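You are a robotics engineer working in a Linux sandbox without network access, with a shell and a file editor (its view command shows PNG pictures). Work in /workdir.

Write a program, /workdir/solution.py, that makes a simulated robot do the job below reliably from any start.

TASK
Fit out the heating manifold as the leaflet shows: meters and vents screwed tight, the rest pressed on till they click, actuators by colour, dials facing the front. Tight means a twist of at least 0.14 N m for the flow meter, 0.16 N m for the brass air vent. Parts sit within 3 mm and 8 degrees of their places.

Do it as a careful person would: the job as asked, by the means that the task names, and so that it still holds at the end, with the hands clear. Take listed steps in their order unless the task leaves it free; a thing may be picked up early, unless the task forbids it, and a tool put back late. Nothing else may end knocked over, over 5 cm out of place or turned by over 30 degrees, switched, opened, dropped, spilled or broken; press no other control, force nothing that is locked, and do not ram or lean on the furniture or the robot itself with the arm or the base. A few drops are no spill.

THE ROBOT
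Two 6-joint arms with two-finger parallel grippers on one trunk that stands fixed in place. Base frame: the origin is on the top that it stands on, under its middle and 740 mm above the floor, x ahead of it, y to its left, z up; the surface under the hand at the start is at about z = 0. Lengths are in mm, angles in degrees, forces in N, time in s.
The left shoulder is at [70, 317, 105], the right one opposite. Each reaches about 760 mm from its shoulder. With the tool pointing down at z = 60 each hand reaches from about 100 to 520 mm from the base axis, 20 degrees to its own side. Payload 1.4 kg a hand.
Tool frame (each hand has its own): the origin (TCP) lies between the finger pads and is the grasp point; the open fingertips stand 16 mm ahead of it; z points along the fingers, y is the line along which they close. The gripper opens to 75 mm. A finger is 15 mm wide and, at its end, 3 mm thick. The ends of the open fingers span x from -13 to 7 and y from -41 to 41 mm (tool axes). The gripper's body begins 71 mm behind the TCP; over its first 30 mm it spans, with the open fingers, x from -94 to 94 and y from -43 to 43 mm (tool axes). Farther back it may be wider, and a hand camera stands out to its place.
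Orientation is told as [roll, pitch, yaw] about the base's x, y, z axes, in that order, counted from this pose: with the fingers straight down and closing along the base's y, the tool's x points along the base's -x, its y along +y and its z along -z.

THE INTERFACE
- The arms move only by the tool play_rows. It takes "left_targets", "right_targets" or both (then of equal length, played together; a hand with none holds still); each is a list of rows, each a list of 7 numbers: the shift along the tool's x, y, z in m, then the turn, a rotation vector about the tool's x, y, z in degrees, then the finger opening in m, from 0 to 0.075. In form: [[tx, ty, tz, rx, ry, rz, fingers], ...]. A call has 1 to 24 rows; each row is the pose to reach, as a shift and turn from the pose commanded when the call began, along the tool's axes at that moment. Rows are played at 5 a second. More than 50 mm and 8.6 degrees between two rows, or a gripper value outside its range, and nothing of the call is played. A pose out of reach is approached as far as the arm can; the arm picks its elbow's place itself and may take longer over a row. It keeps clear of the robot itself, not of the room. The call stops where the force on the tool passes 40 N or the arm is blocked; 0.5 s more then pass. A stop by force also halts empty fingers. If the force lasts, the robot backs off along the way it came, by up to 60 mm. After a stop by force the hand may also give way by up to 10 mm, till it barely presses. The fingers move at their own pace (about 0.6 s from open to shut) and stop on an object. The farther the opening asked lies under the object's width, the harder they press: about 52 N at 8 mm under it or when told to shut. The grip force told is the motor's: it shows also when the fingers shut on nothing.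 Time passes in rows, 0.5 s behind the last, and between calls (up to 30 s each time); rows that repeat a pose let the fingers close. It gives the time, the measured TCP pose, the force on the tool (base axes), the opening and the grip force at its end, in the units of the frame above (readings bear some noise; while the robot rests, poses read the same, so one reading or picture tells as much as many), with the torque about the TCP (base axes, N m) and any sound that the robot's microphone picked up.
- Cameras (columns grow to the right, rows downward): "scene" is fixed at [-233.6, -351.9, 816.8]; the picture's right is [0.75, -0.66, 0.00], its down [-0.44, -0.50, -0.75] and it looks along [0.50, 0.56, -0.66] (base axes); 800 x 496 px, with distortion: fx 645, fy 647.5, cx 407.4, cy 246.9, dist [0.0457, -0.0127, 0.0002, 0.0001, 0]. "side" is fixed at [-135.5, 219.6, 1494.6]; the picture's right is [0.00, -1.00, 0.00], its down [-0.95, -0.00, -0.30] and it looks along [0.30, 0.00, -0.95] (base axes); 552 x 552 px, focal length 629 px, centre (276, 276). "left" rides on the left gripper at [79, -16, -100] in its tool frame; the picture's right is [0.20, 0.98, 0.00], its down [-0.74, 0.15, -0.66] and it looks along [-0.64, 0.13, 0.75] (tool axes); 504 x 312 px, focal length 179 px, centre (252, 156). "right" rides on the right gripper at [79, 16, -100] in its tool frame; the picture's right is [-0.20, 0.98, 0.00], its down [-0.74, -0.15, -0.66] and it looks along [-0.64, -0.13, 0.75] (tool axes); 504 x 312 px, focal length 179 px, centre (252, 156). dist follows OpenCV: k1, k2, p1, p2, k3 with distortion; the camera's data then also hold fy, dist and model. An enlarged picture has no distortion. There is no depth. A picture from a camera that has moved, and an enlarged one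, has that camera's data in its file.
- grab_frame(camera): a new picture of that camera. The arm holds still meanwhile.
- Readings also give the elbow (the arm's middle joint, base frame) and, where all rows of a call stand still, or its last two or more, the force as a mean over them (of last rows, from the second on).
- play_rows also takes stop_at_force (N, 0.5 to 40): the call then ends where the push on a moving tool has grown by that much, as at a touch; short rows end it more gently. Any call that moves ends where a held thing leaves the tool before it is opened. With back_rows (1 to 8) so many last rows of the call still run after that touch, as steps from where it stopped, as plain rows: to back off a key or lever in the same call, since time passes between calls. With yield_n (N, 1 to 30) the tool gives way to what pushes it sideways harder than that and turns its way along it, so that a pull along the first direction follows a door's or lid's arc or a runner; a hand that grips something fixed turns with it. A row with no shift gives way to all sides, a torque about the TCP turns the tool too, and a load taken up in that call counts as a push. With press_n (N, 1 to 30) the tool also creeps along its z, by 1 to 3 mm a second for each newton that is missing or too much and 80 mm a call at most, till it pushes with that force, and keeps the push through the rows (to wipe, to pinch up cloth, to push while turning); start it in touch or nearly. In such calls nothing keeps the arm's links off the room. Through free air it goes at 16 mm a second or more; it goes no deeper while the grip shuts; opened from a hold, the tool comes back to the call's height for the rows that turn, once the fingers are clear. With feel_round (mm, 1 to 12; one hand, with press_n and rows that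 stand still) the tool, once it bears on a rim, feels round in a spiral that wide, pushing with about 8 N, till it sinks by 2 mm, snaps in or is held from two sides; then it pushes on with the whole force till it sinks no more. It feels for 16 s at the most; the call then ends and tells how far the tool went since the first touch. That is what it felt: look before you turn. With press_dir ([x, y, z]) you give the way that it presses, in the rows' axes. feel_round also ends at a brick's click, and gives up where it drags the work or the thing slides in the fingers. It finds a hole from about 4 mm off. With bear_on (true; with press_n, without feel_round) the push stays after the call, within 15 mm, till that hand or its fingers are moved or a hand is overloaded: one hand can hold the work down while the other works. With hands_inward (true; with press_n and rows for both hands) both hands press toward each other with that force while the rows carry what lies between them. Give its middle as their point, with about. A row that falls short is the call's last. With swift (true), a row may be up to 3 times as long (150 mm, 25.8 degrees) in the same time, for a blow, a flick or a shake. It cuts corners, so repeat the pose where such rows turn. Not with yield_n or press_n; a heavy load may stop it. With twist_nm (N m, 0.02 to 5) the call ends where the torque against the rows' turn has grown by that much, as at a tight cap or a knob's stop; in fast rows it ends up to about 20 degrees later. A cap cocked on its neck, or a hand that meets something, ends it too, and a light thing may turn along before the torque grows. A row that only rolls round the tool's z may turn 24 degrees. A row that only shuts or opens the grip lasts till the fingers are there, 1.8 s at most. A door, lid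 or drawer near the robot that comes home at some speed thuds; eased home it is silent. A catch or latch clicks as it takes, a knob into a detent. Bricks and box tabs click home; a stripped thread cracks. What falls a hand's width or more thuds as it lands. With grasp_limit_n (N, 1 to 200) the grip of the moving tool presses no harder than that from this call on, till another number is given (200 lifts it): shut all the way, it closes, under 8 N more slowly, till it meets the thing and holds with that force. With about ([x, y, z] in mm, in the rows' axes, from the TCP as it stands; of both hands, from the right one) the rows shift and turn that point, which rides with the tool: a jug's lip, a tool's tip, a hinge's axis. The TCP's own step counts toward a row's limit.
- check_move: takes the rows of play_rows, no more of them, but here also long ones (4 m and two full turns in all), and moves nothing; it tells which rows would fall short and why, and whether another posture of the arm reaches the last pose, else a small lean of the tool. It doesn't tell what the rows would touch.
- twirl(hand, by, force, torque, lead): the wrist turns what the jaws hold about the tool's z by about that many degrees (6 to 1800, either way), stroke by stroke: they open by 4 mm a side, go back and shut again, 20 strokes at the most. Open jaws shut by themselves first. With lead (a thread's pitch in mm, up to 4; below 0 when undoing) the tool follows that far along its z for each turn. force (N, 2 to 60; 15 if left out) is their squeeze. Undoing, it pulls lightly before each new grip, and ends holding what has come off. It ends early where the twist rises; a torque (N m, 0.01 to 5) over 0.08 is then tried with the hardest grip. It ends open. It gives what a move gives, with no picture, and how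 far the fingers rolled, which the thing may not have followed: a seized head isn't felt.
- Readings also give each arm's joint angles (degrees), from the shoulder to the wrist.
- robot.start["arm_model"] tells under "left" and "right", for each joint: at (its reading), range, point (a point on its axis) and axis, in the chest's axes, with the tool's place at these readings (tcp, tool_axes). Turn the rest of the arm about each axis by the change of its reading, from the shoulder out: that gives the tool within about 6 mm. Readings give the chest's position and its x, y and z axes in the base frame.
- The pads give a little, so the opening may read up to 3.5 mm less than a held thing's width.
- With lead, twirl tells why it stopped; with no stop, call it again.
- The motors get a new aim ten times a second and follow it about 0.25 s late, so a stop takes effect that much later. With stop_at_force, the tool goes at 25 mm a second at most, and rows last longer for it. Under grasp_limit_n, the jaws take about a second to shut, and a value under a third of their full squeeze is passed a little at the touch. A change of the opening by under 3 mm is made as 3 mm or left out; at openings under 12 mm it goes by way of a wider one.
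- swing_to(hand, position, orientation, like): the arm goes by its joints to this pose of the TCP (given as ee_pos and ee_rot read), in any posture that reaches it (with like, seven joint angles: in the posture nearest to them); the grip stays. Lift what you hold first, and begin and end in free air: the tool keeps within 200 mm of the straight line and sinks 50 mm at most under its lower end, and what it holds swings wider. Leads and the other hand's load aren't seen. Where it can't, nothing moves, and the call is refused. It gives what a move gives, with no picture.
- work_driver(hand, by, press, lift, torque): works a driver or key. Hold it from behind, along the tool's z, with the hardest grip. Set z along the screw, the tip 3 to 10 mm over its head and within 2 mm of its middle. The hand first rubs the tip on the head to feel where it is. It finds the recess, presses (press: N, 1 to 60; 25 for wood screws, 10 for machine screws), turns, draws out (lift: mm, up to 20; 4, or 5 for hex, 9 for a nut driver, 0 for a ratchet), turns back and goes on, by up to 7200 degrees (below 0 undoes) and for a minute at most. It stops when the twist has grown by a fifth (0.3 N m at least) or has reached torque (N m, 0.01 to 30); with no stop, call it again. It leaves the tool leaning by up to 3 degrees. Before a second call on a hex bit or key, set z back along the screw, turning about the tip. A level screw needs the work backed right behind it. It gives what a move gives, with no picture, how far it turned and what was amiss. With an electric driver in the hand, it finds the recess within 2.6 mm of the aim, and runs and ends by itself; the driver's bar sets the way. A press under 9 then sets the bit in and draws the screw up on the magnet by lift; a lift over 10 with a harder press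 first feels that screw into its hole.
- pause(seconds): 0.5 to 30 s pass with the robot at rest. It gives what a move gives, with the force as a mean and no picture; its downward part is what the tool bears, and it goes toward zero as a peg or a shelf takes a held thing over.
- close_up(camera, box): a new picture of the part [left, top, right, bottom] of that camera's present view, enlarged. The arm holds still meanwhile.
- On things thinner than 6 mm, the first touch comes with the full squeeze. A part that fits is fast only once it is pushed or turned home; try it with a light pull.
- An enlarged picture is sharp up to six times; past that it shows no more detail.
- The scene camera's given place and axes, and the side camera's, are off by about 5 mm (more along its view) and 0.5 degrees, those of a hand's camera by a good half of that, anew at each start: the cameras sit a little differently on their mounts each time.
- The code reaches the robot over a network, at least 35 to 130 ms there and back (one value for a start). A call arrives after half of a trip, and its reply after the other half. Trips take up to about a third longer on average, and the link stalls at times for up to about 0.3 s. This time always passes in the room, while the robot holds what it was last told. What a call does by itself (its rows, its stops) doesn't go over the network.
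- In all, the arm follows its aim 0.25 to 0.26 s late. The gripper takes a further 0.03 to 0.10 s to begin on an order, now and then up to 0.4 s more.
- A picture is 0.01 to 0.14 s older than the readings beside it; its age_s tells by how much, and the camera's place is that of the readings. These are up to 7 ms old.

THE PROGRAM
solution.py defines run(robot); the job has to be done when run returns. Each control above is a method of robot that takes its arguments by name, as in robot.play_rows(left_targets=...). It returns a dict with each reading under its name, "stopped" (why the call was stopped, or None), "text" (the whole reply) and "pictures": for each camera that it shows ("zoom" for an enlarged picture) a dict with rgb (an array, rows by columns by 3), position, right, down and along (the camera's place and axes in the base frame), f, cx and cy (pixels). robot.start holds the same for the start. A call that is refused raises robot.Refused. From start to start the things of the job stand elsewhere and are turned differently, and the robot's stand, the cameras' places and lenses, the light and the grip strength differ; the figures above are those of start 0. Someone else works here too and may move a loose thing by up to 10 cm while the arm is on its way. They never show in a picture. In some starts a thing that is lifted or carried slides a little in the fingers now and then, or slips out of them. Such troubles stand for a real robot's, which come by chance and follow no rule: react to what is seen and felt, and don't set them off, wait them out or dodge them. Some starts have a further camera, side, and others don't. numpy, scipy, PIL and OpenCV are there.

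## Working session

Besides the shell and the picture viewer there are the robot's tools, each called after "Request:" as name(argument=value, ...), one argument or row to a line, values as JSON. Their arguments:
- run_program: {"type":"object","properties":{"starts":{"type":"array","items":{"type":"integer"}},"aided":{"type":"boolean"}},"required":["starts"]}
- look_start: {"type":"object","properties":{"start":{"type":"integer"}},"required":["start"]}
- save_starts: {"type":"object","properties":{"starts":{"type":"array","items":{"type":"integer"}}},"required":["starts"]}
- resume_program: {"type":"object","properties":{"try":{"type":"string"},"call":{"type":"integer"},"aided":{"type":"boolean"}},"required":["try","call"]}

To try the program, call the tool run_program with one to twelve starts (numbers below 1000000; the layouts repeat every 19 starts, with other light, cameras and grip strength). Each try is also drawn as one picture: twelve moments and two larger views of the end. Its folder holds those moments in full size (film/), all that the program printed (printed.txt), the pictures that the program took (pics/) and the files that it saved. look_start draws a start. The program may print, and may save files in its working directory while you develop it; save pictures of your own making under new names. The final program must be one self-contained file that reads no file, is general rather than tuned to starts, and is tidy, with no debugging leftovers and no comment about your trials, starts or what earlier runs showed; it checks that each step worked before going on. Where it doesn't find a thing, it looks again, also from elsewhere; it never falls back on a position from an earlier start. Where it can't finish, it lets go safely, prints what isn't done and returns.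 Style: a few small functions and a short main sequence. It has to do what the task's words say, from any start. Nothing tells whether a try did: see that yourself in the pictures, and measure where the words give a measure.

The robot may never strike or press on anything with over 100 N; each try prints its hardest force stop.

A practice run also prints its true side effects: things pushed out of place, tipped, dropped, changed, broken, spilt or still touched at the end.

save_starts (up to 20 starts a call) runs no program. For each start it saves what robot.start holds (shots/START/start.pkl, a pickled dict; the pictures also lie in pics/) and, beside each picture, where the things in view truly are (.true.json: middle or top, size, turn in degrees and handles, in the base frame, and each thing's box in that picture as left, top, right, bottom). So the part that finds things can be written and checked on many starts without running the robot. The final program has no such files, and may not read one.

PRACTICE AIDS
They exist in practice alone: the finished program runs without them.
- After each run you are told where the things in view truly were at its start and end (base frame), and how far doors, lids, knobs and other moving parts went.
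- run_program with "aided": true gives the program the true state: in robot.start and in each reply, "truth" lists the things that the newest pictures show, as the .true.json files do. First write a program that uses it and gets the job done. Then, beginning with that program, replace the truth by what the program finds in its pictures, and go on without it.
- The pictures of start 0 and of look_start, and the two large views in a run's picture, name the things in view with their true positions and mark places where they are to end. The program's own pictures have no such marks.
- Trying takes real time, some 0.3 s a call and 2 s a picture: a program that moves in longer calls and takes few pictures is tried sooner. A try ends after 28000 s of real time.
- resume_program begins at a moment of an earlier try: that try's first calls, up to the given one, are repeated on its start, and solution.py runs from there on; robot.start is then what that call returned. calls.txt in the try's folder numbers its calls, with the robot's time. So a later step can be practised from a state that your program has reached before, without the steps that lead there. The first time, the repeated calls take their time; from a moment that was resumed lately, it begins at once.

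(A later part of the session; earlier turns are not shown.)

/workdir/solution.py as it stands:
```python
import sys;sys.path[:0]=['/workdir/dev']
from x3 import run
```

```bash
cd /workdir; cat dev/build.py; python dev/build.py tmp/built.py; sed -n 1,520p tmp/built.py
```

```text
"""src/*.py -> one file"""
import glob,re,sys
out=[]
for f in sorted(glob.glob('/workdir/src/?_*.py')):
    L=[l for l in open(f).read().split('\n') if not l.endswith('# DBG') and not re.match(r'from [a-h]_\w+ import \*',l)]
    out.append('\n'.join(L).strip('\n'))
open(sys.argv[1] if len(sys.argv)>1 else '/workdir/solution.py','w').write('\n\n\n'.join(out)+'\n')
"""Fits out the heating manifold: flow meters, collars, vents, actuators, handles and dials.

Lengths are in mm and angles in degrees. A pose is a 4 x 4 matrix in the base frame. Every part has
its origin at its foot and its z along the way it is put on.
"""
import re
from contextlib import suppress
from functools import cache, partial
from itertools import permutations, product

import cv2
import numpy as np
from numpy.linalg import inv, norm
from scipy.optimize import least_squares
from scipy.spatial import ConvexHull
from scipy.spatial.transform import Rotation

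# ---------------------------------------------------------------- geometry

UP = np.array([0, 0, 1.0])


def pose(turn=np.eye(3), at=(0, 0, 0)):
    T = np.zeros(np.broadcast_shapes(np.shape(turn)[:-2], np.shape(at)[:-1]) + (4, 4))
    T[..., :3, :3], T[..., :3, 3], T[..., 3, 3] = turn, at, 1
    return T


def shift(x=0.0, y=0.0, z=0.0):
    return pose(at=np.stack(np.broadcast_arrays(x, y, z), -1))


def rotation(axis, angle):
    T, i, j = np.tile(np.eye(4), np.shape(angle) + (1, 1)), (axis + 1) % 3, (axis + 2) % 3
    c, s = np.cos(np.radians(angle)), np.sin(np.radians(angle))
    T[..., i, i], T[..., i, j], T[..., j, i], T[..., j, j] = c, -s, s, c
    return T


rx, ry, rz = (partial(rotation, axis) for axis in range(3))


def from_twist(twist):
    return pose(Rotation.from_rotvec(twist[3:], degrees=True).as_matrix(), twist[:3])


def to_twist(T):
    return np.r_[T[:3, 3], Rotation.from_matrix(T[:3, :3]).as_rotvec(degrees=True)]


def apply(T, points):
    turned = np.asarray(points, float) @ np.swapaxes(T[..., :3, :3], -1, -2)
    return turned + (T[..., None, :3, 3] if np.ndim(points) > 1 else T[..., :3, 3])


def unit(v):
    return v / np.maximum(norm(v, axis=-1, keepdims=True), 1e-9)


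def heading(v):
    return np.degrees(np.arctan2(v[1], v[0]))


def angle_between(a, b):
    return np.degrees(np.arccos(np.clip(unit(a) @ unit(b), -1, 1)))


def grid(*axes):
    """Every combination of some values, as one array for each axis."""
    return np.array(list(product(*axes)), float).T


# ---------------------------------------------------------------- shapes

PAINTS = dict(
    brass=(148, 122, 52), steel=(135, 135, 135), mirror=(145, 145, 145), white=(165, 158, 152), glass=(185, 170, 180),
    shade=(85, 80, 75), dark=(60, 57, 55), black=(20, 18, 15), red=(115, 44, 38), hollow=(50, 23, 18), blue=(48, 64, 104),
    green=(62, 120, 75), yellow=(184, 150, 50), purple=(105, 74, 142), orange=(188, 102, 53), finger=(55, 55, 55),
    table=(135, 115, 88), wood=(112, 84, 55))
ZONES = ("green", "yellow", "purple", "orange")


class Body:
    """Some points, with the box and the ball round them."""

    def __init__(self, points):
        self.points = np.asarray(points, float)
        self.middle, self.half = (self.points.min(0) + self.points.max(0)) / 2, np.ptp(self.points, axis=0) / 2
        self.radius = norm(self.points - self.middle, axis=1).max()


class Solid(Body):
    """The convex hull of some points, in one paint."""

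    def __init__(self, paint, points):
        super().__init__(points)
        self.paint, hull = paint, ConvexHull(self.points)
        self.planes = hull.equations[np.unique(hull.equations.round(4), axis=0, return_index=True)[1]]
        face, side = np.nonzero(hull.neighbors > np.arange(len(hull.neighbors))[:, None])
        faces = hull.equations[face], hull.equations[hull.neighbors[face, side]]
        bent = (faces[0][:, :3] * faces[1][:, :3]).sum(1) < 0.99999
        self.edge_faces = [f[bent] for f in faces]
        self.edge_ends = [hull.simplices[face, (side + k) % 3][bent] for k in (1, 2)]


class Thing(Body):
    """Some solids at a pose."""

    def __init__(self, solids, T=None):
        super().__init__(np.vstack([s.points for s in solids]))
        self.solids, self.T = solids, T

    def centre(self):
        return apply(self.T, self.middle)

    def corners(self):
        return apply(self.T, self.points)


def clearance(things, balls, most=15.0):
    """How far each set of balls (x, y, z, radius) keeps from the things, up to `most`."""
    centres, radii = balls[..., :3].astype(np.float32), balls[..., 3].astype(np.float32)
    low, high = (centres - radii[..., None]).min(1) - most, (centres + radii[..., None]).max(1) + most
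    gaps = np.full(len(balls), float(most))
    for thing in things:
        corners, back = thing.corners(), inv(thing.T).astype(np.float32)
        near = np.nonzero(((high > corners.min(0)) & (low < corners.max(0))).all(1))[0]
        local = centres[near] @ back[:3, :3].T + back[:3, 3]
        owner, k = np.nonzero(within(thing, local, radii[near] + most))
        owner, local, radius = near[owner], local[owner, k], radii[near[owner], k]
        for solid in thing.solids if len(k) else ():
            k = within(solid, local, radius + most)
            np.minimum.at(gaps, owner[k], (local[k] @ solid.planes[:, :3].T + solid.planes[:, 3]).max(1) - radius[k])
    return gaps


def within(body, points, margin):
    """Which points lie near the box round a solid or a thing."""
    return np.logical_and.reduce([abs(points[..., k] - body.middle[k]) < margin + body.half[k] for k in range(3)])


def balls_at(T, balls):
    points = apply(T, balls[:, :3])
    return np.concatenate([points, np.broadcast_to(balls[:, 3:], points[..., :1].shape)], -1)


def filling(solids):
    """Balls that fill some solids."""
    balls = []
    for solid in solids:
        radius = solid.half.min()
        if radius > 2:
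            points = solid.points[::4 if len(solid.points) > 30 else 1]
            balls.append(np.insert(solid.middle + (points - solid.middle) * (1 - radius / solid.half), 3, radius, axis=1))
    return np.unique(np.vstack(balls).round(1), axis=0)


def block(x, y, z, T=np.eye(4)):
    return Thing([Solid("table", box(x, y, z))], T)


def box(x, y, z):
    return np.array(list(product(x, y, z)), float)


def lathe(profile, at=np.eye(4), sides=32):
    """The points of a profile of (radius, height) turned about z."""
    a = np.arange(sides) * 2 * np.pi / sides
    return apply(at, np.vstack([np.c_[r * np.cos(a), r * np.sin(a), np.full(sides, z)] for r, z in profile]))


def ring(paint, profile, count=14):
    """A hollow turned shape as so many sectors."""
    points = np.insert(profile, 1, 0, axis=1)
    return [(paint, apply(rz(360 / count * np.array([k, k + 0.5, k + 1])), points).reshape(-1, 3)) for k in range(count)]


def disc(radius, z, at=np.eye(4)):
    return lathe([(radius, z - 0.02), (radius, z + 0.02)], at)


BARS = (shift(), shift(89.7, 0, 40.2))
PORTS = (75, 25, -25, -75)
VENT_Y, DIAL_Y, VALVE_Y = -141, 136.8, 196.7


def bar_solids(rear):
    bar, along = BARS[rear], BARS[rear] @ shift(z=64.3) @ rx(-90) @ rz(30)
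    solids = [Solid("steel", apply(bar, np.r_[box((-19.1, 19.1), (-157, 157), (48, 80.2)),
                                              box((-16, 16), (-157, 157), (45, 83.2))]))]
    holes = [(VENT_Y, 11.7, 93.6, 7.6), (DIAL_Y, 7.4, 108.8, 3.4)]
    for y in PORTS:
        if rear:
            solids += [Solid("brass", lathe([(14.5, 88), (14.5, 100), (13.5, 101)], bar @ shift(y=y))),
                       Solid("brass", lathe([(18, 83), (18, 88.6)], bar @ shift(y=y), 6))]
        else:
            holes.append((y, 12.5, 93.5, 9.5))
    for y, radius, top, bore in holes:
        solids += [Solid("brass", lathe([(radius, 83), (radius, top - 0.6), (radius - 0.6, top)], bar @ shift(y=y))),
                   Solid("black", disc(bore, top, bar @ shift(y=y)))]
    for radius, start, end, sides in ((20.1, 159.7, 172.4, 6), (20.1, 221.3, 232.4, 6), (20.3, -172.5, -161, 6),
                                      (17.6, 183, 210.6, 32), (14.3, 172, 222, 32)):
        solids.append(Solid("brass", lathe([(radius, start), (radius, end)], along, sides)))
    for y in (-108, 108):
        solids += [Solid("steel", apply(bar, box((-16, 16), (y - 8, y + 8), (-bar[2, 3], 46)))),
                   Solid("steel", apply(bar, box((-45, 45), (y - 13, y + 13), (-bar[2, 3], 6 - bar[2, 3]))))]
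    solids.append(Solid("steel", apply(bar, box((-10, 10), (-85, 85), (19, 46)))))
    return solids + [Solid("brass", lathe([(7.6, 64), (7.6, 90.7)], bar @ shift(y=VALVE_Y))),
                     Solid("brass", box((-3.2, 3.2), (-3.2, 3.2), (90, 100.7)) + apply(bar, (0, VALVE_Y, 0))),
                     Solid("blue" if rear else "red", apply(bar, box((-19.15, -19), (109, 153), (57, 73.3))))]


def label_solids(colours):
    return [Solid(colour, apply(BARS[1], box((-19.15, -19), (y - 20.2, y + 20.2), (54.2, 76.1))))
            for y, colour in zip(PORTS, colours)]


def part_solids(kind, colour=None, lifted=False):
    """A part's shape; off the table, a collar can be seen through and a handle's underside shines."""
    if kind == "meter":
        shapes = [("brass", lathe([(9.3, 0), (9.3, 10)])), ("brass", lathe([(12.5, 10), (12.5, 11.5)])),
                  ("brass", lathe([(12, 11), (12, 20.8)])), ("dark", lathe([(11.1, 20.8), (11.1, 34.5)])),
                  ("glass", lathe([(9.7, 34.5), (9.7, 67.3), (7.7, 70)]))]
    elif kind == "vent":
        shapes = [("brass", lathe([(7.5, 0), (7.5, 9)])), ("brass", lathe([(10.7, 9), (10.7, 17)])),
                  ("brass", lathe([(11.3, 16.3), (15.3, 19.3), (15.3, 46)])),
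                  ("brass", lathe([(17, 45.4), (17, 51), (15, 55.5)])),
                  ("dark", lathe([(4.1, 55.5), (4.1, 64), (3.1, 65)]))]
    elif kind == "collar" and not lifted:
        shapes = [("red", lathe([(15.9, 0), (16.5, 0.6), (16.5, 21.4), (15.9, 22)])),
                  ("hollow", disc(13.3, 0)), ("hollow", disc(13.3, 22))]
    elif kind == "collar":
        shapes = [*ring("red", [(13.7, 0), (15.9, 0), (16.5, 0.6), (16.5, 21.4), (15.9, 22), (13.7, 22)]),
                  *ring("hollow", [(13.4, 0.4), (13.8, 0.4), (13.8, 21.6), (13.4, 21.6)])]
    elif kind == "actuator":
        shapes = [("white", lathe([(19.3, 0), (19.6, 10)])), ("white", lathe([(20, 9), (21, 10), (21, 33.7)])),
                  (colour, lathe([(21, 33.7), (21, 46.3), (17.7, 51.5)])),
                  ("white", lathe([(8.1, 51.5), (8.1, 52)])), ("shade", disc(15.3, 0))]
    elif kind == "handle":
        wing = np.array([(x, y, z) for x, z in ((9.8, 3.5), (9.8, 15.2), (26.5, 6.2), (30, 12.4), (29.4, 23), (20.5, 23))
                         for y in (-2.7, 2.7)])
        shapes = [(colour, points) for points in (box((-9.8, 9.8), (-9, 9), (0, 16)), wing, wing * (-1, 1, 1))]
        undersides = [points[points[:, 2] < 7] for _, points in shapes if lifted]
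        shapes += [("mirror", np.r_[points, points - 0.1 * UP]) for points in undersides]
    else:
        back = shift(z=51) @ ry(90)
        shapes = [("mirror", points) for points in (
            lathe([(20, -7.3), (20, 4.5)], back), disc(20, 4.5, back), disc(18, 7, back),
            lathe([(2.9, 0), (3.9, 1.5), (3.9, 24.3)]), lathe([(7.2, 24.3), (7.2, 29)]), lathe([(3.5, 29), (3.5, 32)]))]
    return [Solid(*shape) for shape in shapes]


LEAFLET = [Solid("white", apply(ry(29), box((0, 1), (-210, 210), (0, 297)))),
           Solid("steel", [(x, y, z) for x, z in ((4, 0), (240, 0), (140, 245)) for y in (-195, 195)])]
RACK = [Solid("wood", box((-94, 94), (-100, 100), (0, 28)))]
RACK_HOLES = dict(meter=[(-64, 66), (-64, 0), (-64, -66), (0, 66)], vent=[(0, 0), (0, -66)])


def gripper_solids(opening):
    solids = [Solid("finger", box((-96, 4), (-48, 48), (-80, -50)))]
    for side in (-1, 1):
        blade = [(x, side * (opening / 2 + t), z) for x, z, thick in
                 ((7, 16, 3), (-8, 16, 3), (8, -48, 27), (-50, -30, 20), (-50, -48, 27)) for t in (0, thick)]
        solids += [Solid("finger", blade),
                   Solid("finger", box((-96, 8), (side * opening / 2, side * (opening / 2 + 27)), (-60, -36)))]
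    return solids


FINGER = ((14.5, -5, 3), (10, -9, 5), (5, -13, 7), (0, -17, 9), (-6, -23, 11), (-13, -32, 14), (-22, -46, 18),
          (-33, -72, 22), (-44, -92, 27), (-58, -92, 27))
HAND = np.array([(x, y, -76, 16) for x in (-84, -58, -32, -7) for y in (-36, -12, 12, 36)]
                + [(-44, 0, z, 33) for z in (-95, -120, -145, -170)], float)
SIGHT_LINE = np.linspace((60, 12, -100, 6), (28, 5, -44, 6), 4)
CAMERA_HOUSING = np.insert(box((-7, 7), (-7, 7), (-23, -9)), 3, 8.5, axis=1)


def finger_balls(opening):
    """Balls that fill the fingers; FINGER lists height, rear edge and thickness."""
    balls = []
    for (z, rear, thick), side in product(FINGER, (-1, 1)):
        r = thick / 2
        for x in np.linspace(7 - r, min(rear + r, 7 - r), int((7 - rear) / (r + 1)) + 1):
            balls.append((x, side * (opening / 2 + r), z, r))
    return np.array(balls)


# ---------------------------------------------------------------- fitting shapes to pictures


class View:
    """A picture with its camera's pose."""

    def __init__(self, picture, T):
        self.rgb, self.T, self.f = picture["rgb"], T, picture["f"]
        self.centre, self.gripper = np.array([picture["cx"], picture["cy"]]), []
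        if picture.get("dist") is not None:
            lens, plain = (np.array([[self.f, 0, picture["cx"]], [0, fy, picture["cy"]], [0, 0, 1]])
                           for fy in (picture.get("fy", self.f), self.f))
            self.rgb = cv2.undistort(self.rgb, lens, np.array(picture["dist"], float), None, plain)
        self.size = np.array(self.rgb.shape[1::-1])
        self.smooth, self.toned = cv2.GaussianBlur(self.rgb.astype(np.float32), (0, 0), 0.8), {}

    def tones(self, blur):
        if blur not in self.toned:
            self.toned[blur] = tone(cv2.GaussianBlur(self.smooth, (0, 0), blur / 1.5))
        return self.toned[blur]

    def pixels(self, in_camera):
        return in_camera[..., :2] / np.maximum(in_camera[..., 2:], 1e-3) * self.f + self.centre

    def project(self, points):
        return self.pixels(apply(inv(self.T), points))

    def shows(self, pixels, border=3):
        return ((pixels > border) & (pixels < self.size - border)).all(-1)

    def unhidden(self, things):
        """A picture that is 1 but for 0 where the things or the gripper are."""
        mask = np.ones(self.rgb.shape[:2], np.float32)
        for thing in (*things, *self.gripper):
            for points in (apply(inv(self.T) @ thing.T, solid.points) for solid in thing.solids):
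                points[:, 2] = np.maximum(points[:, 2], 5)
                cv2.fillConvexPoly(mask, cv2.convexHull(self.pixels(points).astype(np.int32)), 0)
        return cv2.erode(mask, np.ones((5, 5)))

    def worth(self, points, things):
        """How well a sheet of points is seen: 1 from straight above at 250 mm."""
        in_camera = apply(inv(self.T), points)
        pixels, distance = self.pixels(in_camera), norm(in_camera, axis=-1)
        seen = sample(self.unhidden(things), pixels) * self.shows(pixels) * (in_camera[..., 2] > 20)
        return seen * steepness(self.T[2, 3] - points[..., 2], distance)


def steepness(height, distance):
    return np.minimum(250 / distance, 1.2) ** 2 * (np.maximum(height, 0) / distance) ** 3


def camera_pose(picture):
    return pose(np.array([picture["right"], picture["down"], picture["along"]]).T, picture["position"])


def sample(image, pixels):
    pixels = (pixels - 0.5).astype(np.float32)
    return cv2.remap(image, pixels[..., 0], pixels[..., 1], cv2.INTER_LINEAR, borderMode=cv2.BORDER_REPLICATE)


def tone(rgb):
    """Log colour in which brightness counts less than hue."""
    log = np.log(np.asarray(rgb, np.float32) + 6)
    return log - 0.65 * log.mean(-1, keepdims=True)


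TONES = {paint: tone(rgb) for paint, rgb in PAINTS.items()}


def passes(body, eye, rays):
    gap = body.middle - eye
    along = rays @ gap
    return np.nonzero((gap @ gap - along ** 2 < body.radius ** 2) & (along > -body.radius))[0]


def cast(things, eye, points):
    """The first solid on each ray from the eye through the points (or None), and its distance."""
    first, depth = np.full(len(points), None), np.full(len(points), np.inf)
    directions = unit(points - eye)
    for thing in things:
        start, rays = apply(inv(thing.T), eye), directions @ thing.T[:3, :3]
        near = passes(thing, start, rays)
        for solid in thing.solids if len(near) else ():
            k = near[passes(solid, start, rays[near])]
            if len(k):
                rate = rays[k] @ solid.planes[:, :3].T + 1e-12
                reach = -(solid.planes[:, :3] @ start + solid.planes[:, 3]) / rate
                enter = np.where(rate < 0, reach, 0).max(1)
                hit = (enter < np.where(rate >= 0, reach, np.inf).min(1)) & (enter < depth[k])
                first[k[hit]], depth[k[hit]] = solid, enter[hit]
    return first, depth


def silhouette(solid, eye, step):
    """Points along a solid's outline, and their outward normals."""
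    front, back = (faces @ np.r_[eye, 1] > 0 for faces in solid.edge_faces)
    a, b = (solid.points[ends[front != back]] for ends in solid.edge_ends)
    lengths = norm(np.cross(b - a, unit(a - eye)), axis=1)
    marks = np.arange(step / 2, lengths.sum(), step)
    k = np.searchsorted(np.cumsum(lengths), marks)
    points = b[k] + (a - b)[k] * ((np.cumsum(lengths)[k] - marks) / lengths[k])[:, None]
    normals = unit(np.cross((b - a)[k], points - eye))
    return points, normals * np.sign(((points - solid.middle) * normals).sum(1))[:, None]


def outline(thing, eye, step, others=()):
    """A thing's visible edges, in its own frame: points, normals and the change of tone across them."""
    solids = [s for s in thing.solids if s.paint != "steel"]
    pieces = [silhouette(s, apply(inv(thing.T), eye), step) for s in solids]
    points, normals = (np.vstack(column) for column in zip(*pieces))
    owner = np.repeat(solids, [len(p) for p, _ in pieces])
    scene = [thing, *others]
    inner, _ = cast(scene, eye, apply(thing.T, points - 0.15 * normals))
    outer, depth = cast(scene, eye, apply(thing.T, points + 0.7 * normals))
    _, cover = cast(others, eye, apply(thing.T, points + 2 * normals))
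    contrast = np.array([TONES[a.paint] - TONES[b.paint if b else "table"] for a, b in zip(owner, outer)])
    mirrors = np.array([solid.paint == "mirror" for solid in owner])
    keep = (inner == owner) & (contrast.any(1) | mirrors) & (cover > norm(apply(thing.T, points) - eye, axis=1) + 3)
    return points[keep], normals[keep], (unit(contrast) * np.where(mirrors, 0.4, 1)[:, None])[keep]


def along_contrast(change, contrast):
    """How much of a change of tone is the expected one; as far as that is unsure, any change counts."""
    return (change * contrast).sum(-1) + (1 - norm(contrast, axis=-1)) * norm(change, axis=-1)


def edge_offsets(view, pixels, across, contrast, reach):
    """How far along `across` the picture's edge lies from each pixel, and how strong it is."""
    steps = np.arange(-reach - 1.5, reach + 1.6, 0.5)
    line = pixels[:, None] + across[:, None] * steps[:, None]
    profile = sum(sample(view.smooth, line + across[:, None, ::-1] * (k, -k)) for k in (-1.5, 0, 1.5)) / 3
    a, b, steps = profile[:, :-4], profile[:, 4:], steps[2:-2]
    change = (a - b) / ((a + b) / 2 + 12 + 0.15 * (a + b).mean(-1, keepdims=True))
    strength = along_contrast(change - 0.65 * change.mean(-1, keepdims=True), contrast[:, None])
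    peak = (strength * np.exp(-0.5 * (steps / reach) ** 2))[:, 1:-1].argmax(1) + 1
    before, best, after = (strength[np.arange(len(peak)), peak + k] for k in (-1, 0, 1))
    fine = 0.5 * (before - after) / np.minimum(before - 2 * best + after, -1e-6)
    return steps[peak] + 0.5 * np.clip(fine, -1, 1), np.maximum(best, 0)


def rate_poses(view, thing, poses, blur, others=(), step=4):
    """How well each of some poses near the thing's own puts its outline on the picture's edges."""
    points, normals, contrast = outline(thing, view.T[:3, 3], step, others)
    if len(points) < 5:
        return np.zeros(len(poses))
    spread = normals * blur / view.f * norm(apply(thing.T, points) - view.T[:3, 3], axis=1, keepdims=True)
    image, scores = view.tones(blur), []
    for batch in np.array_split(inv(view.T) @ poses, len(poses) // 300 + 1):
        inner, outer = (view.pixels((points + k * spread) @ batch[:, :3, :3].transpose(0, 2, 1) + batch[:, None, :3, 3])
                        for k in (-1, 1))
        change = along_contrast(sample(image, inner) - sample(image, outer), contrast)
        scores.append((np.tanh(change / 0.3) * view.shows(inner)).mean(1))
    return np.concatenate(scores)


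def edge_terms(view, T, edges, reach):
    """For the edge points in a view: slope by the pose, offset, trust and tolerance (pixels)."""
    to_camera = inv(view.T) @ T
    seen = view.shows(view.pixels(apply(to_camera, edges[0])))
    if seen.sum() < 5:
        return np.zeros((0, 9))
    points, normals, contrast = (column[seen] for column in edges)
    pixels = view.pixels(apply(to_camera, points))
    across = (view.pixels(apply(to_camera, points + 0.1 * normals)) - pixels) / 0.1
    gain = norm(across, axis=1, keepdims=True)
    reach = max(1.5, reach * np.median(gain))
    offset, strength = edge_offsets(view, pixels, across / gain, contrast, reach)
    slope = np.c_[normals, np.radians(np.cross(points, normals))] * gain
    return np.c_[slope, offset, np.clip(strength / 0.08, 0, 1), np.full(len(offset), max(0.7, reach / 4))]


def refine(views, thing, reaches, spread, others=(), axes=np.eye(4), step=2):
    """Moves a thing's outline onto the edges in the views, seeking ever less far (reaches, mm).

    spread is how far the thing may be off along and about the axes. Gives its pose and the share of
    its outline that lies on an edge.
    """
    turn = axes[:3, :3].T @ thing.T[:3, :3]
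    loose = np.block([[turn, np.radians(turn @ np.cross(np.eye(3), thing.middle).T)], [0 * turn, turn]])
    fitted, prior = Thing(thing.solids, thing.T), loose.T @ np.diag(1.0 / np.square(spread)) @ loose
    for reach in reaches:
        eyes = {tuple(view.T[:3, 3]) for view in views}
        edges = {eye: outline(fitted, np.array(eye), step, others) for eye in eyes}
        terms = np.vstack([edge_terms(view, fitted.T, edges[tuple(view.T[:3, 3])], reach) for view in views])
        if len(terms) < 12:
            return thing.T, 0.0
        slope, (offset, trust, tolerance) = terms[:, :6], terms[:, 6:].T
        back, move = to_twist(inv(fitted.T) @ thing.T), np.zeros(6)
        for power in (0.3, 1, 1, 1, 1, 1):
            weight = 0.1 * trust / tolerance ** 2 / (1 + ((offset - slope @ move) / tolerance) ** 2) ** power
            move = np.linalg.solve(slope.T @ (slope * weight[:, None]) + prior, slope.T @ (weight * offset) + prior @ back)
        fitted.T = fitted.T @ from_twist(move)
    return fitted.T, np.mean((abs(offset - slope @ move) < 1.5) & (trust > 0.6))


# ---------------------------------------------------------------- the arms

DOWN = pose(np.diag([-1.0, 1, -1]))
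LOWEST, HIGHEST = np.array([[-148, -88, 2, -88, 2, -118], [173, 118, 175, 88, 178, 118]])
STIFFNESS = np.array([80, 80, 80, 10, 10, 10]) * 1000.0
ERROR_SPREAD = np.array([15, 15, 15, 2, 2, 0.01] + [3] * 6 + [2, 2, 2, 0.3, 0.3, 0.3])
PARKED = np.array([0, -30, 85, 80, 90, 0.0])
WRIST = np.array([(0, 0, 0, 48), (55, 0, -74, 38)], float)
FOREARM = np.array([(x, 0, 55, 42) for x in (0, 50, 100, 150, 200)], float)
POSTS = [Thing([Solid("dark", points)], np.eye(4)) for points in (
    lathe([(57, 0), (57, 57)], sides=12), np.r_[lathe([(47, 0)], sides=12), lathe([(47, 700)], shift(-235), 12)],
    *(lathe([(50, 0), (50, 140)], shift(60, y), 12) for y in (-300, 300)))]
STAND = POSTS + [block((-48, 48), (-116, 116), (0, 55), shift(60, y)) for y in (-300, 300)]


class Setback(Exception):
    """A step did not work out and has to be tried anew."""


def links(side, q):
    """The frames of an arm's links and its tool, seen from its foot; side is 1 right and -1 left."""
    q = np.moveaxis(q, -1, 0)
    frames = [shift(z=105) @ rz(side * q[0])]
    for joint in (shift(20) @ ry(q[1]), shift(z=264) @ ry(q[2] - 90), shift(245, 0, 60) @ ry(q[3] - 90),
                  shift(z=-74) @ rx(side * (90 - q[4])), rz(-side * q[5]), shift(-44, 0, -166.3) @ DOWN):
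        frames.append(frames[-1] @ joint)
    return frames


def solve_joints(side, T):
    """The joint angles that put the tool at T, seen from the arm's foot; NaN where it is too far."""
    x, y, z = np.moveaxis(apply(T, (-44, 0, -166.3)), -1, 0)
    azimuth = np.arctan2(y, x)
    M = rz(-np.degrees(azimuth)) @ T @ DOWN
    pitch, roll, yaw = (np.arctan2(M[..., 0, 2], M[..., 2, 2]), np.arcsin(np.clip(M[..., 1, 2], -1, 1)),
                        np.arctan2(M[..., 1, 0], M[..., 1, 1]))
    out, up = np.hypot(x, y) - 20 + 74 * np.sin(pitch), z - 105 + 74 * np.cos(pitch)
    bend = (out ** 2 + up ** 2 - 264 ** 2 - 252.24 ** 2) / (2 * 264 * 252.24)
    bend = np.arccos(np.where(abs(bend) < 1, bend, np.nan))
```

```bash
cd /workdir; sed -n 521,1010p tmp/built.py
```

```text
    shoulder = np.arctan2(out, up) - np.arctan2(252.24 * np.sin(bend), 264 + 252.24 * np.cos(bend))
    elbow = bend + np.radians(13.76)
    wrist = (pitch - shoulder - elbow) % (2 * np.pi) - np.pi
    return np.degrees(np.stack([side * azimuth, shoulder, elbow, wrist, np.pi / 2 + side * roll, -side * yaw], -1))


def outreach(q):
    """How far the wrist is ahead of the arm's upright axis, where the arm can't be steered by poses."""
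    shoulder, elbow, wrist = np.moveaxis(np.radians(np.cumsum(q[..., 1:4], -1)), -1, 0)
    return 20 + 264 * np.sin(shoulder) + 245 * np.sin(elbow) - 60 * np.cos(elbow) + 74 * np.sin(wrist)


def reserve(q):
    """How far a posture keeps from the joints' limits, the stretched elbow and the aligned wrist."""
    room = np.minimum(q - LOWEST - (0, 0, 22, 0, 8, 0), HIGHEST - q - (0, 0, 0, 0, 8, 0)).min(-1)
    return np.nan_to_num(np.minimum(room, outreach(q) / 4 - 10), nan=-99)


def between(A, B, mm=30, degrees=7):
    """Evenly spaced poses after A up to B."""
    twist = to_twist(inv(A) @ B)
    count = int(np.ceil(max(norm(twist[:3]) / mm, norm(twist[3:]) / degrees, 1)))
    return np.array([A @ from_twist(twist * k / count) for k in range(1, count + 1)])


class Arm:
    """One arm, whose poses are true ones.

    `error` holds how its foot, joints and camera differ from the readings, `local` what a close look
    has added to that, and `lead` how far its joints have to be aimed past their goal.
    """

    def __init__(self, robot, name, sounds):
        self.robot, self.name, self.sounds, self.side = robot, name, sounds, 1 if name == "right" else -1
        self.foot = shift(60, -300 * self.side)
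        self.error, self.local, self.lead = np.zeros(18), np.eye(4), np.zeros(6)
        self.held = self.hold = self.grasp = self.taken_at = self.way_out = None
        self.opening = 75.0
        self.take(robot.start)
        self.aim = self.q.copy()
        self.lens = robot.start["pictures"][name]
        self.mount = inv(self.as_read(self.q)) @ camera_pose(self.lens)

    def take(self, reply):
        turn = Rotation.from_euler("xyz", reply[self.name + "_ee_rot"], degrees=True).as_matrix()
        fine = solve_joints(self.side, inv(self.foot) @ pose(turn, reply[self.name + "_ee_pos"]) @ DOWN)
        rough = np.delete(reply[self.name + "_joint angles"], 2)
        self.q = fine if abs(fine - rough).max() < 2 else rough
        self.reply, self.width = reply, reply[self.name + "_width"]
        if self.held:
            self.held.T = self.tool() @ self.hold

    def call(self, control, **arguments):
        try:
            reply = getattr(self.robot, control)(**arguments)
        except self.robot.Refused as refusal:
            raise Setback(refusal)
        self.sounds += re.findall("snap|pop", "".join(re.findall("heard.*", reply["text"])))
        return reply

    def clicked(self):
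        """Whether the part in work has been heard to snap on, and not to pop off since."""
        return self.sounds[-1:] == ["snap"]

    def as_read(self, q):
        return self.foot @ links(self.side, q)[-1]

    def base(self):
        return self.local @ self.foot @ from_twist(self.error[:6])

    def tool(self, q=None):
        return self.base() @ links(self.side, (self.q if q is None else q) + self.error[6:12])[-1]

    def camera(self, q=None):
        return self.tool(q) @ self.mount @ from_twist(self.error[12:])

    def joints(self, T):
        """The joint readings at a true tool pose."""
        return solve_joints(self.side, inv(self.base()) @ T) - self.error[6:12]

    def reaching(self, T, pivot=(0, 0, 0)):
        """Like joints, but the tool leans outward a little about a point of it where the wrist would pass its limit."""
        q, lean = self.joints(T), 0
        axes = pose(at=apply(T, pivot)) @ rz(self.side * np.nan_to_num(q[..., 0]))
        upright = inv(axes) @ T
        for _ in range(3):
            lean = np.clip(lean + 0.8 * (np.nan_to_num(q[..., 3]) - HIGHEST[3] + 4), 0, 10)
            q = self.joints(axes @ ry(-lean) @ upright)
        return q

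    def hand(self, opening):
        housing = balls_at(self.mount, CAMERA_HOUSING)
        return np.r_[finger_balls(opening), HAND, housing, np.linspace((0, 0, -113, 13), housing.mean(0), 6)[:-1]]

    def balls(self, q, opening, load=np.zeros((0, 4))):
        """Balls that fill the forearm, the wrist, the hand and its load in some postures."""
        frames = [self.base() @ F for F in links(self.side, q + self.error[6:12])]
        return np.concatenate([balls_at(frames[2], FOREARM), balls_at(frames[3], WRIST),
                               balls_at(frames[6], np.r_[self.hand(opening), load])], -2)

    def self_gaps(self, q, opening):
        """How far the hand keeps from the stand and the upper arm, by the readings, in some postures."""
        frames = [self.foot @ F for F in links(self.side, q)]
        hand = self.hand(opening)
        x, y, z = np.moveaxis(apply(inv(frames[1]) @ frames[6], hand[:, :3]), -1, 0)
        from_arm = np.sqrt(x ** 2 + y ** 2 + (z - np.clip(z, 0, 264)) ** 2) - hand[:, 3] - 43
        return np.minimum(from_arm.min(1), clearance(STAND, balls_at(frames[6], hand), 25))

    def hull(self, q):
        """The room that the arm takes in a posture."""
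        balls = np.r_[self.balls(q, 75), [(*apply(self.foot, (0, 0, 105)), 50)]]
        corners = balls[:, None, :3] + balls[:, None, 3:] * box((-1, 1), (-1, 1), (-1, 1))
        return Thing([Solid("dark", corners.reshape(-1, 3))], np.eye(4))

    def gripper(self):
        return Thing(gripper_solids(self.width), self.tool())

    def spaced(self, postures, mm=40, degrees=7.5):
        """These postures, the first one left out, with others between them where they lie far apart."""
        steps = []
        for a, b in zip(postures, postures[1:]):
            poses = self.as_read(np.linspace(a, b, 9))
            moves = np.array([to_twist(T) for T in inv(poses[:-1]) @ poses[1:]])
            count = 8 * max(norm(moves[:, :3], axis=1).max() / mm, norm(moves[:, 3:], axis=1).max() / degrees)
            steps += list(np.linspace(a, b, int(count) + 2)[1:])
        return np.array(steps)

    def play(self, postures, opening=None, **options):
        """Goes through postures with the joints moving evenly; tells whether a stop that was asked for came."""
        if not np.isfinite(postures).all():
            raise Setback("a pose is out of reach")
        self.opening = self.opening if opening is None else opening
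        steps = self.spaced([self.aim, *np.clip(postures, LOWEST + 0.5, HIGHEST - 0.5)])
        for batch in np.split(steps, range(24, len(steps), 24)):
            twists = [to_twist(T) for T in inv(self.as_read(self.aim)) @ self.as_read(batch)]
            rows = [[*twist[:3] / 1000, *twist[3:], self.opening / 1000] for twist in twists]
            self.take(self.call("play_rows", **{self.name + "_targets": rows}, **options))
            self.aim, reply = batch[-1], self.reply
            if reply["stopped"] or "out of reach" in reply["text"]:
                self.rest()
                if "torque grew" in str(reply["stopped"]):
                    return True
                raise Setback(reply["stopped"] or "a pose is out of reach")
        return False

    def rest(self):
        """Makes the commanded pose the one that the arm stands at, if need be after backing off."""
        for _ in range(4):
            try:
                self.take(self.call("swing_to", hand=self.name, position=self.reply[self.name + "_ee_pos"],
                                    orientation=self.reply[self.name + "_ee_rot"]))
                break
            except Setback:
                self.take(self.call("play_rows", **{self.name + "_targets": [[0, 0, -0.012, 0, 0, 0, self.opening / 1000]]}))
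        self.aim, self.lead = self.q.copy(), np.zeros(6)

    def point(self):
        """The point in the tool's frame that matters most: the held part's foot, or the fingers' ends."""
        return self.hold[:3, 3] if self.held else np.array([0, 0, 10.0])

    def follow(self, poses, **options):
        return self.play(self.reaching(poses, self.point()) + self.lead, **options)

    def line(self, T, mm=15, **options):
        """Moves the tool straight to T."""
        return self.follow(between(self.tool(self.aim - self.lead), T, mm), **options)

    def settle(self, T, start, within):
        """Learns the lead with which the tool arrives at T when it comes from start."""
        for gain, slack, most in ((1, 1, 20), (0.7, 1, 11), (0.6, 1.3, 9), (0.5, 1.8, 9), (0.4, 2.5, 9)):
            self.follow(np.r_[between(self.tool(self.aim - self.lead), start, 6), [start]])
            self.line(T, 3)
            miss = apply(T, self.point()) - apply(self.tool(), self.point())
            if norm(miss * (1, 1, 0.4)) < within * slack:
                return
            if norm(miss) > 20 or miss @ unit((T - start)[:3, 3]) > most:
                raise Setback("the hand is held up")
            self.lead = self.lead + gain * (self.reaching(T, self.point()) - self.q)

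    def strain(self, force):
        """The lead with which the tool pushes straight down with a force."""
        heights = apply(self.tool(self.q + np.r_[np.eye(6), -np.eye(6)] / 2), self.point())[:, 2]
        return np.degrees(np.degrees(heights[6:] - heights[:6]) * force / STIFFNESS)

    def grip(self, opening, force=200):
        self.play([self.aim], opening, grasp_limit_n=force)

    def withdraw(self):
        """Takes the hand out of a tight place the way that it came."""
        way_out, self.way_out = self.way_out, None
        if way_out is not None:
            self.line(way_out, 6)

    def view(self, picture):
        view = View(picture, self.camera())
        view.gripper = [self.gripper()]
        return view

    def look(self):
        return self.view(self.call("grab_frame", camera=self.name)["pictures"][self.name])

    def zoom(self, points, margin=10):
        """An enlarged view of those of the points that are in sight."""
        whole = self.view(self.lens)
        pixels = whole.project(points)
        pixels = pixels[whole.shows(pixels)]
        if not len(pixels):
            return self.look()
        low, high = pixels.min(0) - margin, pixels.max(0) + margin
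        size = whole.size * np.clip(((high - low) / whole.size).max(), 1 / 6, 1)
        corner = np.clip((low + high - size) / 2, 0, whole.size - size)
        box = [int(v) for v in (*corner, *(corner + size))]
        return self.view(self.call("close_up", camera=self.name, box=box)["pictures"]["zoom"])


# ---------------------------------------------------------------- the bench

RNG = np.random.default_rng(0)
KIT = ([("meter", None)] * 4 + [("collar", None)] * 4 + [("vent", None)] * 2 + [("actuator", c) for c in ZONES]
       + [("handle", "red"), ("handle", "blue")] + [("dial", None)] * 2)
LANDMARKS = box((0, 90), (-160, -40, 80, 220), (50, 120))


class Part(Thing):
    """A part of the kit. Its pose is None while its place is unknown."""

    def __init__(self, kind, colour):
        super().__init__(part_solids(kind, colour))
        self.kind, self.colour, self.balls = kind, colour, filling(self.solids)
        self.lifted_solids = part_solids(kind, colour, lifted=True)
        self.bulk = np.array([0, 0, dict(dial=51, handle=8).get(kind, self.middle[2])])
        self.seated = self.fitted = self.doubted = False
        self.name = f"{colour} {kind}" if colour else kind


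class Bench:
    """All that is known of the workplace."""

    def __init__(self, robot):
        self.robot, self.sounds = robot, []
        self.arms = [Arm(robot, name, self.sounds) for name in ("left", "right")]
        self.manifold, self.parts = Thing(bar_solids(0) + bar_solids(1)), [Part(*entry) for entry in KIT]
        self.table = block((-200, 900), (-1200, 1200), (-60, -5))
        self.leaflet, self.rack = Thing(LEAFLET), Thing(RACK)
        self.walls, self.unexplored, self.views, self.bad_poses = [], [], [], []

    def visible(self, *but):
        return [t for t in (self.manifold, self.leaflet, self.rack, *self.parts) if t.T is not None and t not in but]

    def placed(self, things):
        """Parts of the robot's stand as they lie among the other things, whose places are tied to the manifold's."""
        offset = shift(*np.mean([arm.error[:2] for arm in self.arms], axis=0))
        return [Thing(thing.solids, offset @ thing.T) for thing in things]

    def obstacles(self, arm, but=None, parked=True):
        return [self.table, *self.walls, *self.unexplored, *self.visible(but),
                *(other.hull(PARKED if parked else other.q) for other in self.arms if other is not arm)]

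    def overview(self):
        picture = self.robot.grab_frame(camera="scene")["pictures"]["scene"]
        return View(picture, camera_pose(picture))

    def travel(self, arm, goal):
        """Takes an arm to a posture through free air."""
        if not np.isfinite(goal).all():
            raise Setback("a pose is out of reach")
        arm.withdraw()
        for other in self.arms:
            if other is not arm and norm(other.aim - PARKED) > 1 and norm(goal - PARKED) > 1:
                self.park(other)
        arm.local, arm.lead = np.eye(4), np.zeros(6)
        things, start, rise = self.obstacles(arm, arm.held, False), arm.aim, np.array([0, -1, 0, 0, 0, 0])
        routes = [[start + a * rise, (start + goal + (a + b) * rise) / 2, goal + b * rise]
                  for a, b in sorted(product((0, 10, 22, 36), repeat=2), key=sum)]
        best = (-np.inf,)
        for k in range(300):
            route = routes[k] if k < len(routes) else best[2] + RNG.normal(0, 12, (3, 6)) * (RNG.random((3, 1)) < 0.5)
            route = np.clip(route, np.minimum(LOWEST + 3, np.minimum(start, goal)), np.maximum(HIGHEST - 3, goal))
            best = max(best, (*route_margins(arm, things, [start, *route, goal]), route), key=lambda b: b[0])
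            if best[0] > -4:
                break
        if best[1] < -3:
            raise Setback("there is no free way")
        route = lowered(self, arm, things, np.array([start, *best[2], goal]))[1:-1] if arm.held else best[2]
        arm.play([*np.repeat(route, 2, 0), goal, goal, goal])

    def park(self, arm):
        self.travel(arm, PARKED)

    def lookouts(self, arm):
        """Postures high above the bench from which the hand camera looks down on it."""
        q = RNG.uniform((-95, -45, 25, -20, 40, -108), (95, 60, 150, 83, 140, 108), (80000, 6))
        cameras = np.vstack([arm.camera(some) for some in np.split(q, 10)])
        q = q[(cameras[:, 2, 2] < -0.2) & (cameras[:, 2, 3] > 200) & (cameras[:, 2, 3] < 400)][:8000]
        gaps = clearance(self.obstacles(arm), arm.balls(q, 75), 30)
        return q[(gaps >= 30) & (arm.self_gaps(q, 75) > 20) & (reserve(q) > 2)]


def route_margins(arm, things, route, room=28):
    """How much more room a route has than it should have, and than it must have; its ends may be tight."""
    path = np.r_[[route[0]], arm.spaced(route, 20, 6)]
    load = balls_at(arm.hold, arm.held.balls) if arm.held else np.zeros((0, 4))
    gaps = np.min([clearance(things, arm.balls(path, arm.opening, load), room + 2),
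                   arm.self_gaps(path, arm.opening) + room - 22, outreach(path) + room - 58], 0)
    gone = np.r_[0, np.cumsum(norm(np.diff(arm.tool(path)[:, :3, 3], axis=0), axis=1))]
    from_ends = np.array([gone, gone[-1] - gone])
    should, must = (gaps - np.minimum((np.minimum(gaps[[0, -1]], least)[:, None] + 0.15 * from_ends).min(0), most)
                    for least, most in ((room + 2, room), (3, 10)))
    return should.min() + np.minimum(should, 0).mean(), must.min()


def carrying_risk(bench, arm, route):
    """How long and how high the held part's way is, and how near to the table's edge and to the gap between the bars."""
    shares = np.linspace(0, 1, 5)[1:, None]
    postures = np.vstack([route[0], *(a + (b - a) * shares for a, b in zip(route, route[1:]))])
    places = apply(arm.tool(postures) @ arm.hold, arm.held.middle)
    steps = norm(np.diff(places, axis=0), axis=1) + norm(np.diff(postures, axis=0), axis=1)
    middles = (places[1:] + places[:-1]) / 2
    x, y, z = apply(inv(bench.manifold.T), middles).T
    from_traps = np.array([np.hypot(x - 50, y - np.clip(y, -130, 170)), middles[:, 0]])
    return steps @ (np.maximum(z + 20, 60) * (1 + 5 * np.exp(-from_traps / 80).sum(0)))


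def lowered(bench, arm, things, route):
    """A route changed bit by bit so that the held part would not fall far, with more room for the arm to sag."""
    def cost(route):
        should, must = route_margins(arm, things, route, 36)
        return carrying_risk(bench, arm, route) * (1 - 0.04 * min(should + 3, 0) - min(must, 0))

    route = np.insert(route, range(1, len(route)), (route[1:] + route[:-1]) / 2, 0)
    least, spare, inner = cost(route), np.array([3, 3, 20, 3, 8, 3]), np.arange(len(route) - 2)[:, None]
    for _ in range(1200):
        trial, share = route.copy(), np.maximum(1 - abs(inner - RNG.choice(inner)) / RNG.choice((1, 1, 2, 4)), 0)
        q = route[1:-1] + ((route[:-2] + route[2:]) / 2 - route[1:-1]) * share * RNG.random() * (RNG.random() < 0.4)
        q = arm.joints(shift(*(share * RNG.normal((0, 0, -0.3), 1) * RNG.choice((12, 30, 70, 150))).T) @ arm.tool(q))
        trial[1:-1] = np.clip(q + share * RNG.normal(0, 6, 6) * (RNG.random() < 0.3), LOWEST + spare, HIGHEST - spare)
        if carrying_risk(bench, arm, trial) < least:
            least, route = min((least, route), (cost(trial), trial), key=lambda entry: entry[0])
    return route


def in_sight(arm, postures, points):
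    """How far the camera is from each point in each posture; endless where the point is out of the picture or behind the hand."""
    whole = arm.view(arm.lens)
    in_camera = apply(inv(arm.camera(postures)), points)
    pixels = whole.pixels(in_camera)
    u, v = np.moveaxis(pixels - whole.centre, -1, 0)
    free = whole.shows(pixels, 25) & (in_camera[..., 2] > 50) & (v < np.maximum(-40, 0.75 * abs(u) - 85))
    return np.where(free, norm(in_camera, axis=-1), np.inf)


def unlike(postures, q):
    return norm((postures - q) * (1, 1.5, 1, 1, 1, 0.5), axis=1)


def find_manifold(bench):
    view, manifold, best = bench.overview(), bench.manifold, (-1, None)
    for middle in range(-375, 376, 150):
        manifold.T = shift(290, middle)
        x, y, yaw = grid(range(210, 380, 5), range(middle - 75, middle + 75, 5), range(-12, 13, 3))
        poses = shift(x, y) @ rz(yaw)
        scores = rate_poses(view, manifold, poses, 1.5, step=6)
        best = max(best, (scores.max(), poses[scores.argmax()]), key=lambda b: b[0])
    manifold.T = best[1]
    T, _ = refine([view], manifold, [6, 4, 3], [10, 10, 0.5, 0.05, 0.05, 3])
    manifold.T = shift(*T[:2, 3]) @ rz(heading(T[:3, 0]))
    bench.walls = [block(*sides, manifold.T) for sides in (
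        ((456, 900), (-1500, 900), (0, 900)), ((-900, 900), (696, 1100), (0, 900)), ((0, 900), (-1500, -550), (-90, 55)))]
    bench.unexplored = [block((-900, 900), (-1500, 1500), (-500, 160)), block((200, 900), (-1500, 20), (-500, 270), manifold.T)]
    return view


def sight_manifold(bench, view, doubt):
    """The camera's pose as the manifold in a view tells it, or None; the view's own may be `doubt` degrees off."""
    seen = Thing(bench.manifold.solids, bench.manifold.T)
    angles = np.arange(-doubt, doubt + 0.1, 1)
    a, b, c = grid(angles, angles, angles[::3])
    poses = view.T @ rx(a) @ ry(b) @ rz(c) @ inv(view.T) @ seen.T
    seen.T = poses[rate_poses(view, seen, poses, 3, view.gripper).argmax()]
    T, support = refine([view], seen, [12, 10, 8, 6, 4, 3, 2], [30] * 3 + [6] * 3, view.gripper, step=4)
    return bench.manifold.T @ inv(T) @ view.T if support > 0.45 else None


def fit_error(arm, postures, cameras, points):
    """Sets the arm's error so that its camera is at the poses found."""
    goal = apply(inv(cameras), points)

    def misfit(error):
        arm.error = error
        now = apply(inv(arm.camera(postures)), points)
        return np.r_[(unit(now) - unit(goal)).ravel() * 200, error / ERROR_SPREAD]

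    arm.error = least_squares(misfit, arm.error, loss="soft_l1", x_scale=ERROR_SPREAD).x


def calibrate(bench, arm, count=10):
    """Looks at the manifold from postures that differ widely, to learn how the arm differs from its readings."""
    points, pool = apply(bench.manifold.T, LANDMARKS), bench.lookouts(arm)
    worth = np.minimum(250 / in_sight(arm, pool, points), 1).mean(1)
    pool, worth = pool[worth > 0.5 * worth.max()], worth[worth > 0.5 * worth.max()]
    looks, postures, cameras, novelty = [], [], [], np.full(len(pool), 300.0)
    while len(postures) < count and len(looks) < 2 * count:
        q = pool[(novelty * worth).argmax()]
        novelty = np.minimum(novelty, unlike(pool, q))
        with suppress(Setback):
            bench.travel(arm, q)
        looks.append((arm.look(), arm.q))
        camera = sight_manifold(bench, looks[-1][0], 12 if len(postures) < 3 else 6)
        if camera is not None:
            postures.append(arm.q)
            cameras.append(camera)
            fit_error(arm, np.array(postures), np.array(cameras), points)
    bench.park(arm)
    for view, q in looks:
        view.T, view.gripper[0].T = arm.camera(q), arm.tool(q)
        bench.views.append(view)
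    return len(postures) >= count // 2


# ---------------------------------------------------------------- finding the parts

CELL = 3
RESTS = dict(meter=[ry(92), shift(z=18)], vent=[ry(87), shift(z=19)], collar=[shift(), ry(90)],
             actuator=[shift(), ry(90), ry(180)], handle=[rx(90), shift(), rx(180)], dial=[ry(-90), shift()])
# The paints by which a part is spotted (None is its own colour, "mirror" any grey), and how far up its axis they lie.
MARKS = dict(meter={"glass": 60}, vent={"brass": 40}, collar={"red": 11}, actuator={None: 44, "mirror": 14},
             handle={None: 12}, dial={"mirror": 51})


def rests(part):
    """The poses in which a part can stand or lie (meters and vents stand in the rack), its middle over the origin."""
    return [shift(*-apply(T, part.middle)[:2], T[2, 3] - apply(T, part.points)[:, 2].min()) @ T for T in RESTS[part.kind]]


def all_round(part, T):
    """Whether a part looks the same however it is turned about the vertical."""
    return part.kind not in ("handle", "dial") and abs(T[2, 2]) > 0.9


def cells(bench, height, every=1):
    """A level sheet of points over the bench."""
    x, y = np.mgrid[-340:455:CELL * every, -640:695:CELL * every]
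    return apply(bench.manifold.T, np.dstack([x, y, np.full(x.shape, height)]))


def screens(bench):
    return [thing for thing in (bench.manifold, bench.leaflet, *bench.placed(POSTS)) if thing.T is not None]


def top_view(bench, views, height):
    """How the tone of each cell differs from that of its surroundings, merged from the views."""
    points = cells(bench, height)
    total, weight = np.zeros(points.shape), np.zeros(points.shape[:2])
    for view in views:
        worth = view.worth(points, screens(bench))
        total, weight = total + worth[..., None] * np.log(sample(view.smooth, view.project(points)) + 6), weight + worth
    seen = weight > 0.003
    merged = np.exp(total / np.maximum(weight, 1e-9)[..., None]) - 6
    merged[~seen] = np.median(merged[seen], axis=0) if seen.any() else PAINTS["table"]
    return (tone(merged) - tone(cv2.medianBlur(merged.clip(0, 255).astype(np.uint8), 41))) * seen[..., None]


def resemblance(change, tones, mirror):
    """How much better these tones explain a change of tone than the bare table does, and the most that they could."""
    expected = tones - TONES["table"]
    if mirror:
        change, expected = (v - 0.85 * v.mean(-1, keepdims=True) for v in (change, expected))
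    return norm(change, axis=-1) - norm(change - expected, axis=-1), norm(expected, axis=-1)


def patches(change, paint):
    """How clearly each cell of a top view lies in a patch of this paint."""
    gained, most = resemblance(change, TONES[paint], paint == "mirror")
    return cv2.GaussianBlur(np.maximum(gained / most, -0.3).astype(np.float32), (0, 0), 5 / CELL)


def peaks(points, match):
    top = (match == cv2.dilate(match, np.ones((13, 13)))) & (match > 0.05)
    return points[top][np.argsort(-match[top])]


def best_views(views, point, things, count):
    around = point + box((-28, 0, 28), (-28, 0, 28), (5,))[None]
    worth = np.array([view.worth(around, things)[0] for view in views])
    worth = np.minimum(worth.max(1), 0.6) * (worth > 0).mean(1) ** 5
    return [views[k] for k in np.argsort(-worth)[:count] if worth[k] > 0.15 * worth.max()]


def colour_evidence(view, thing, others):
    """How much better a thing explains the colours in a view than the bare bench does, and the most that it could."""
```

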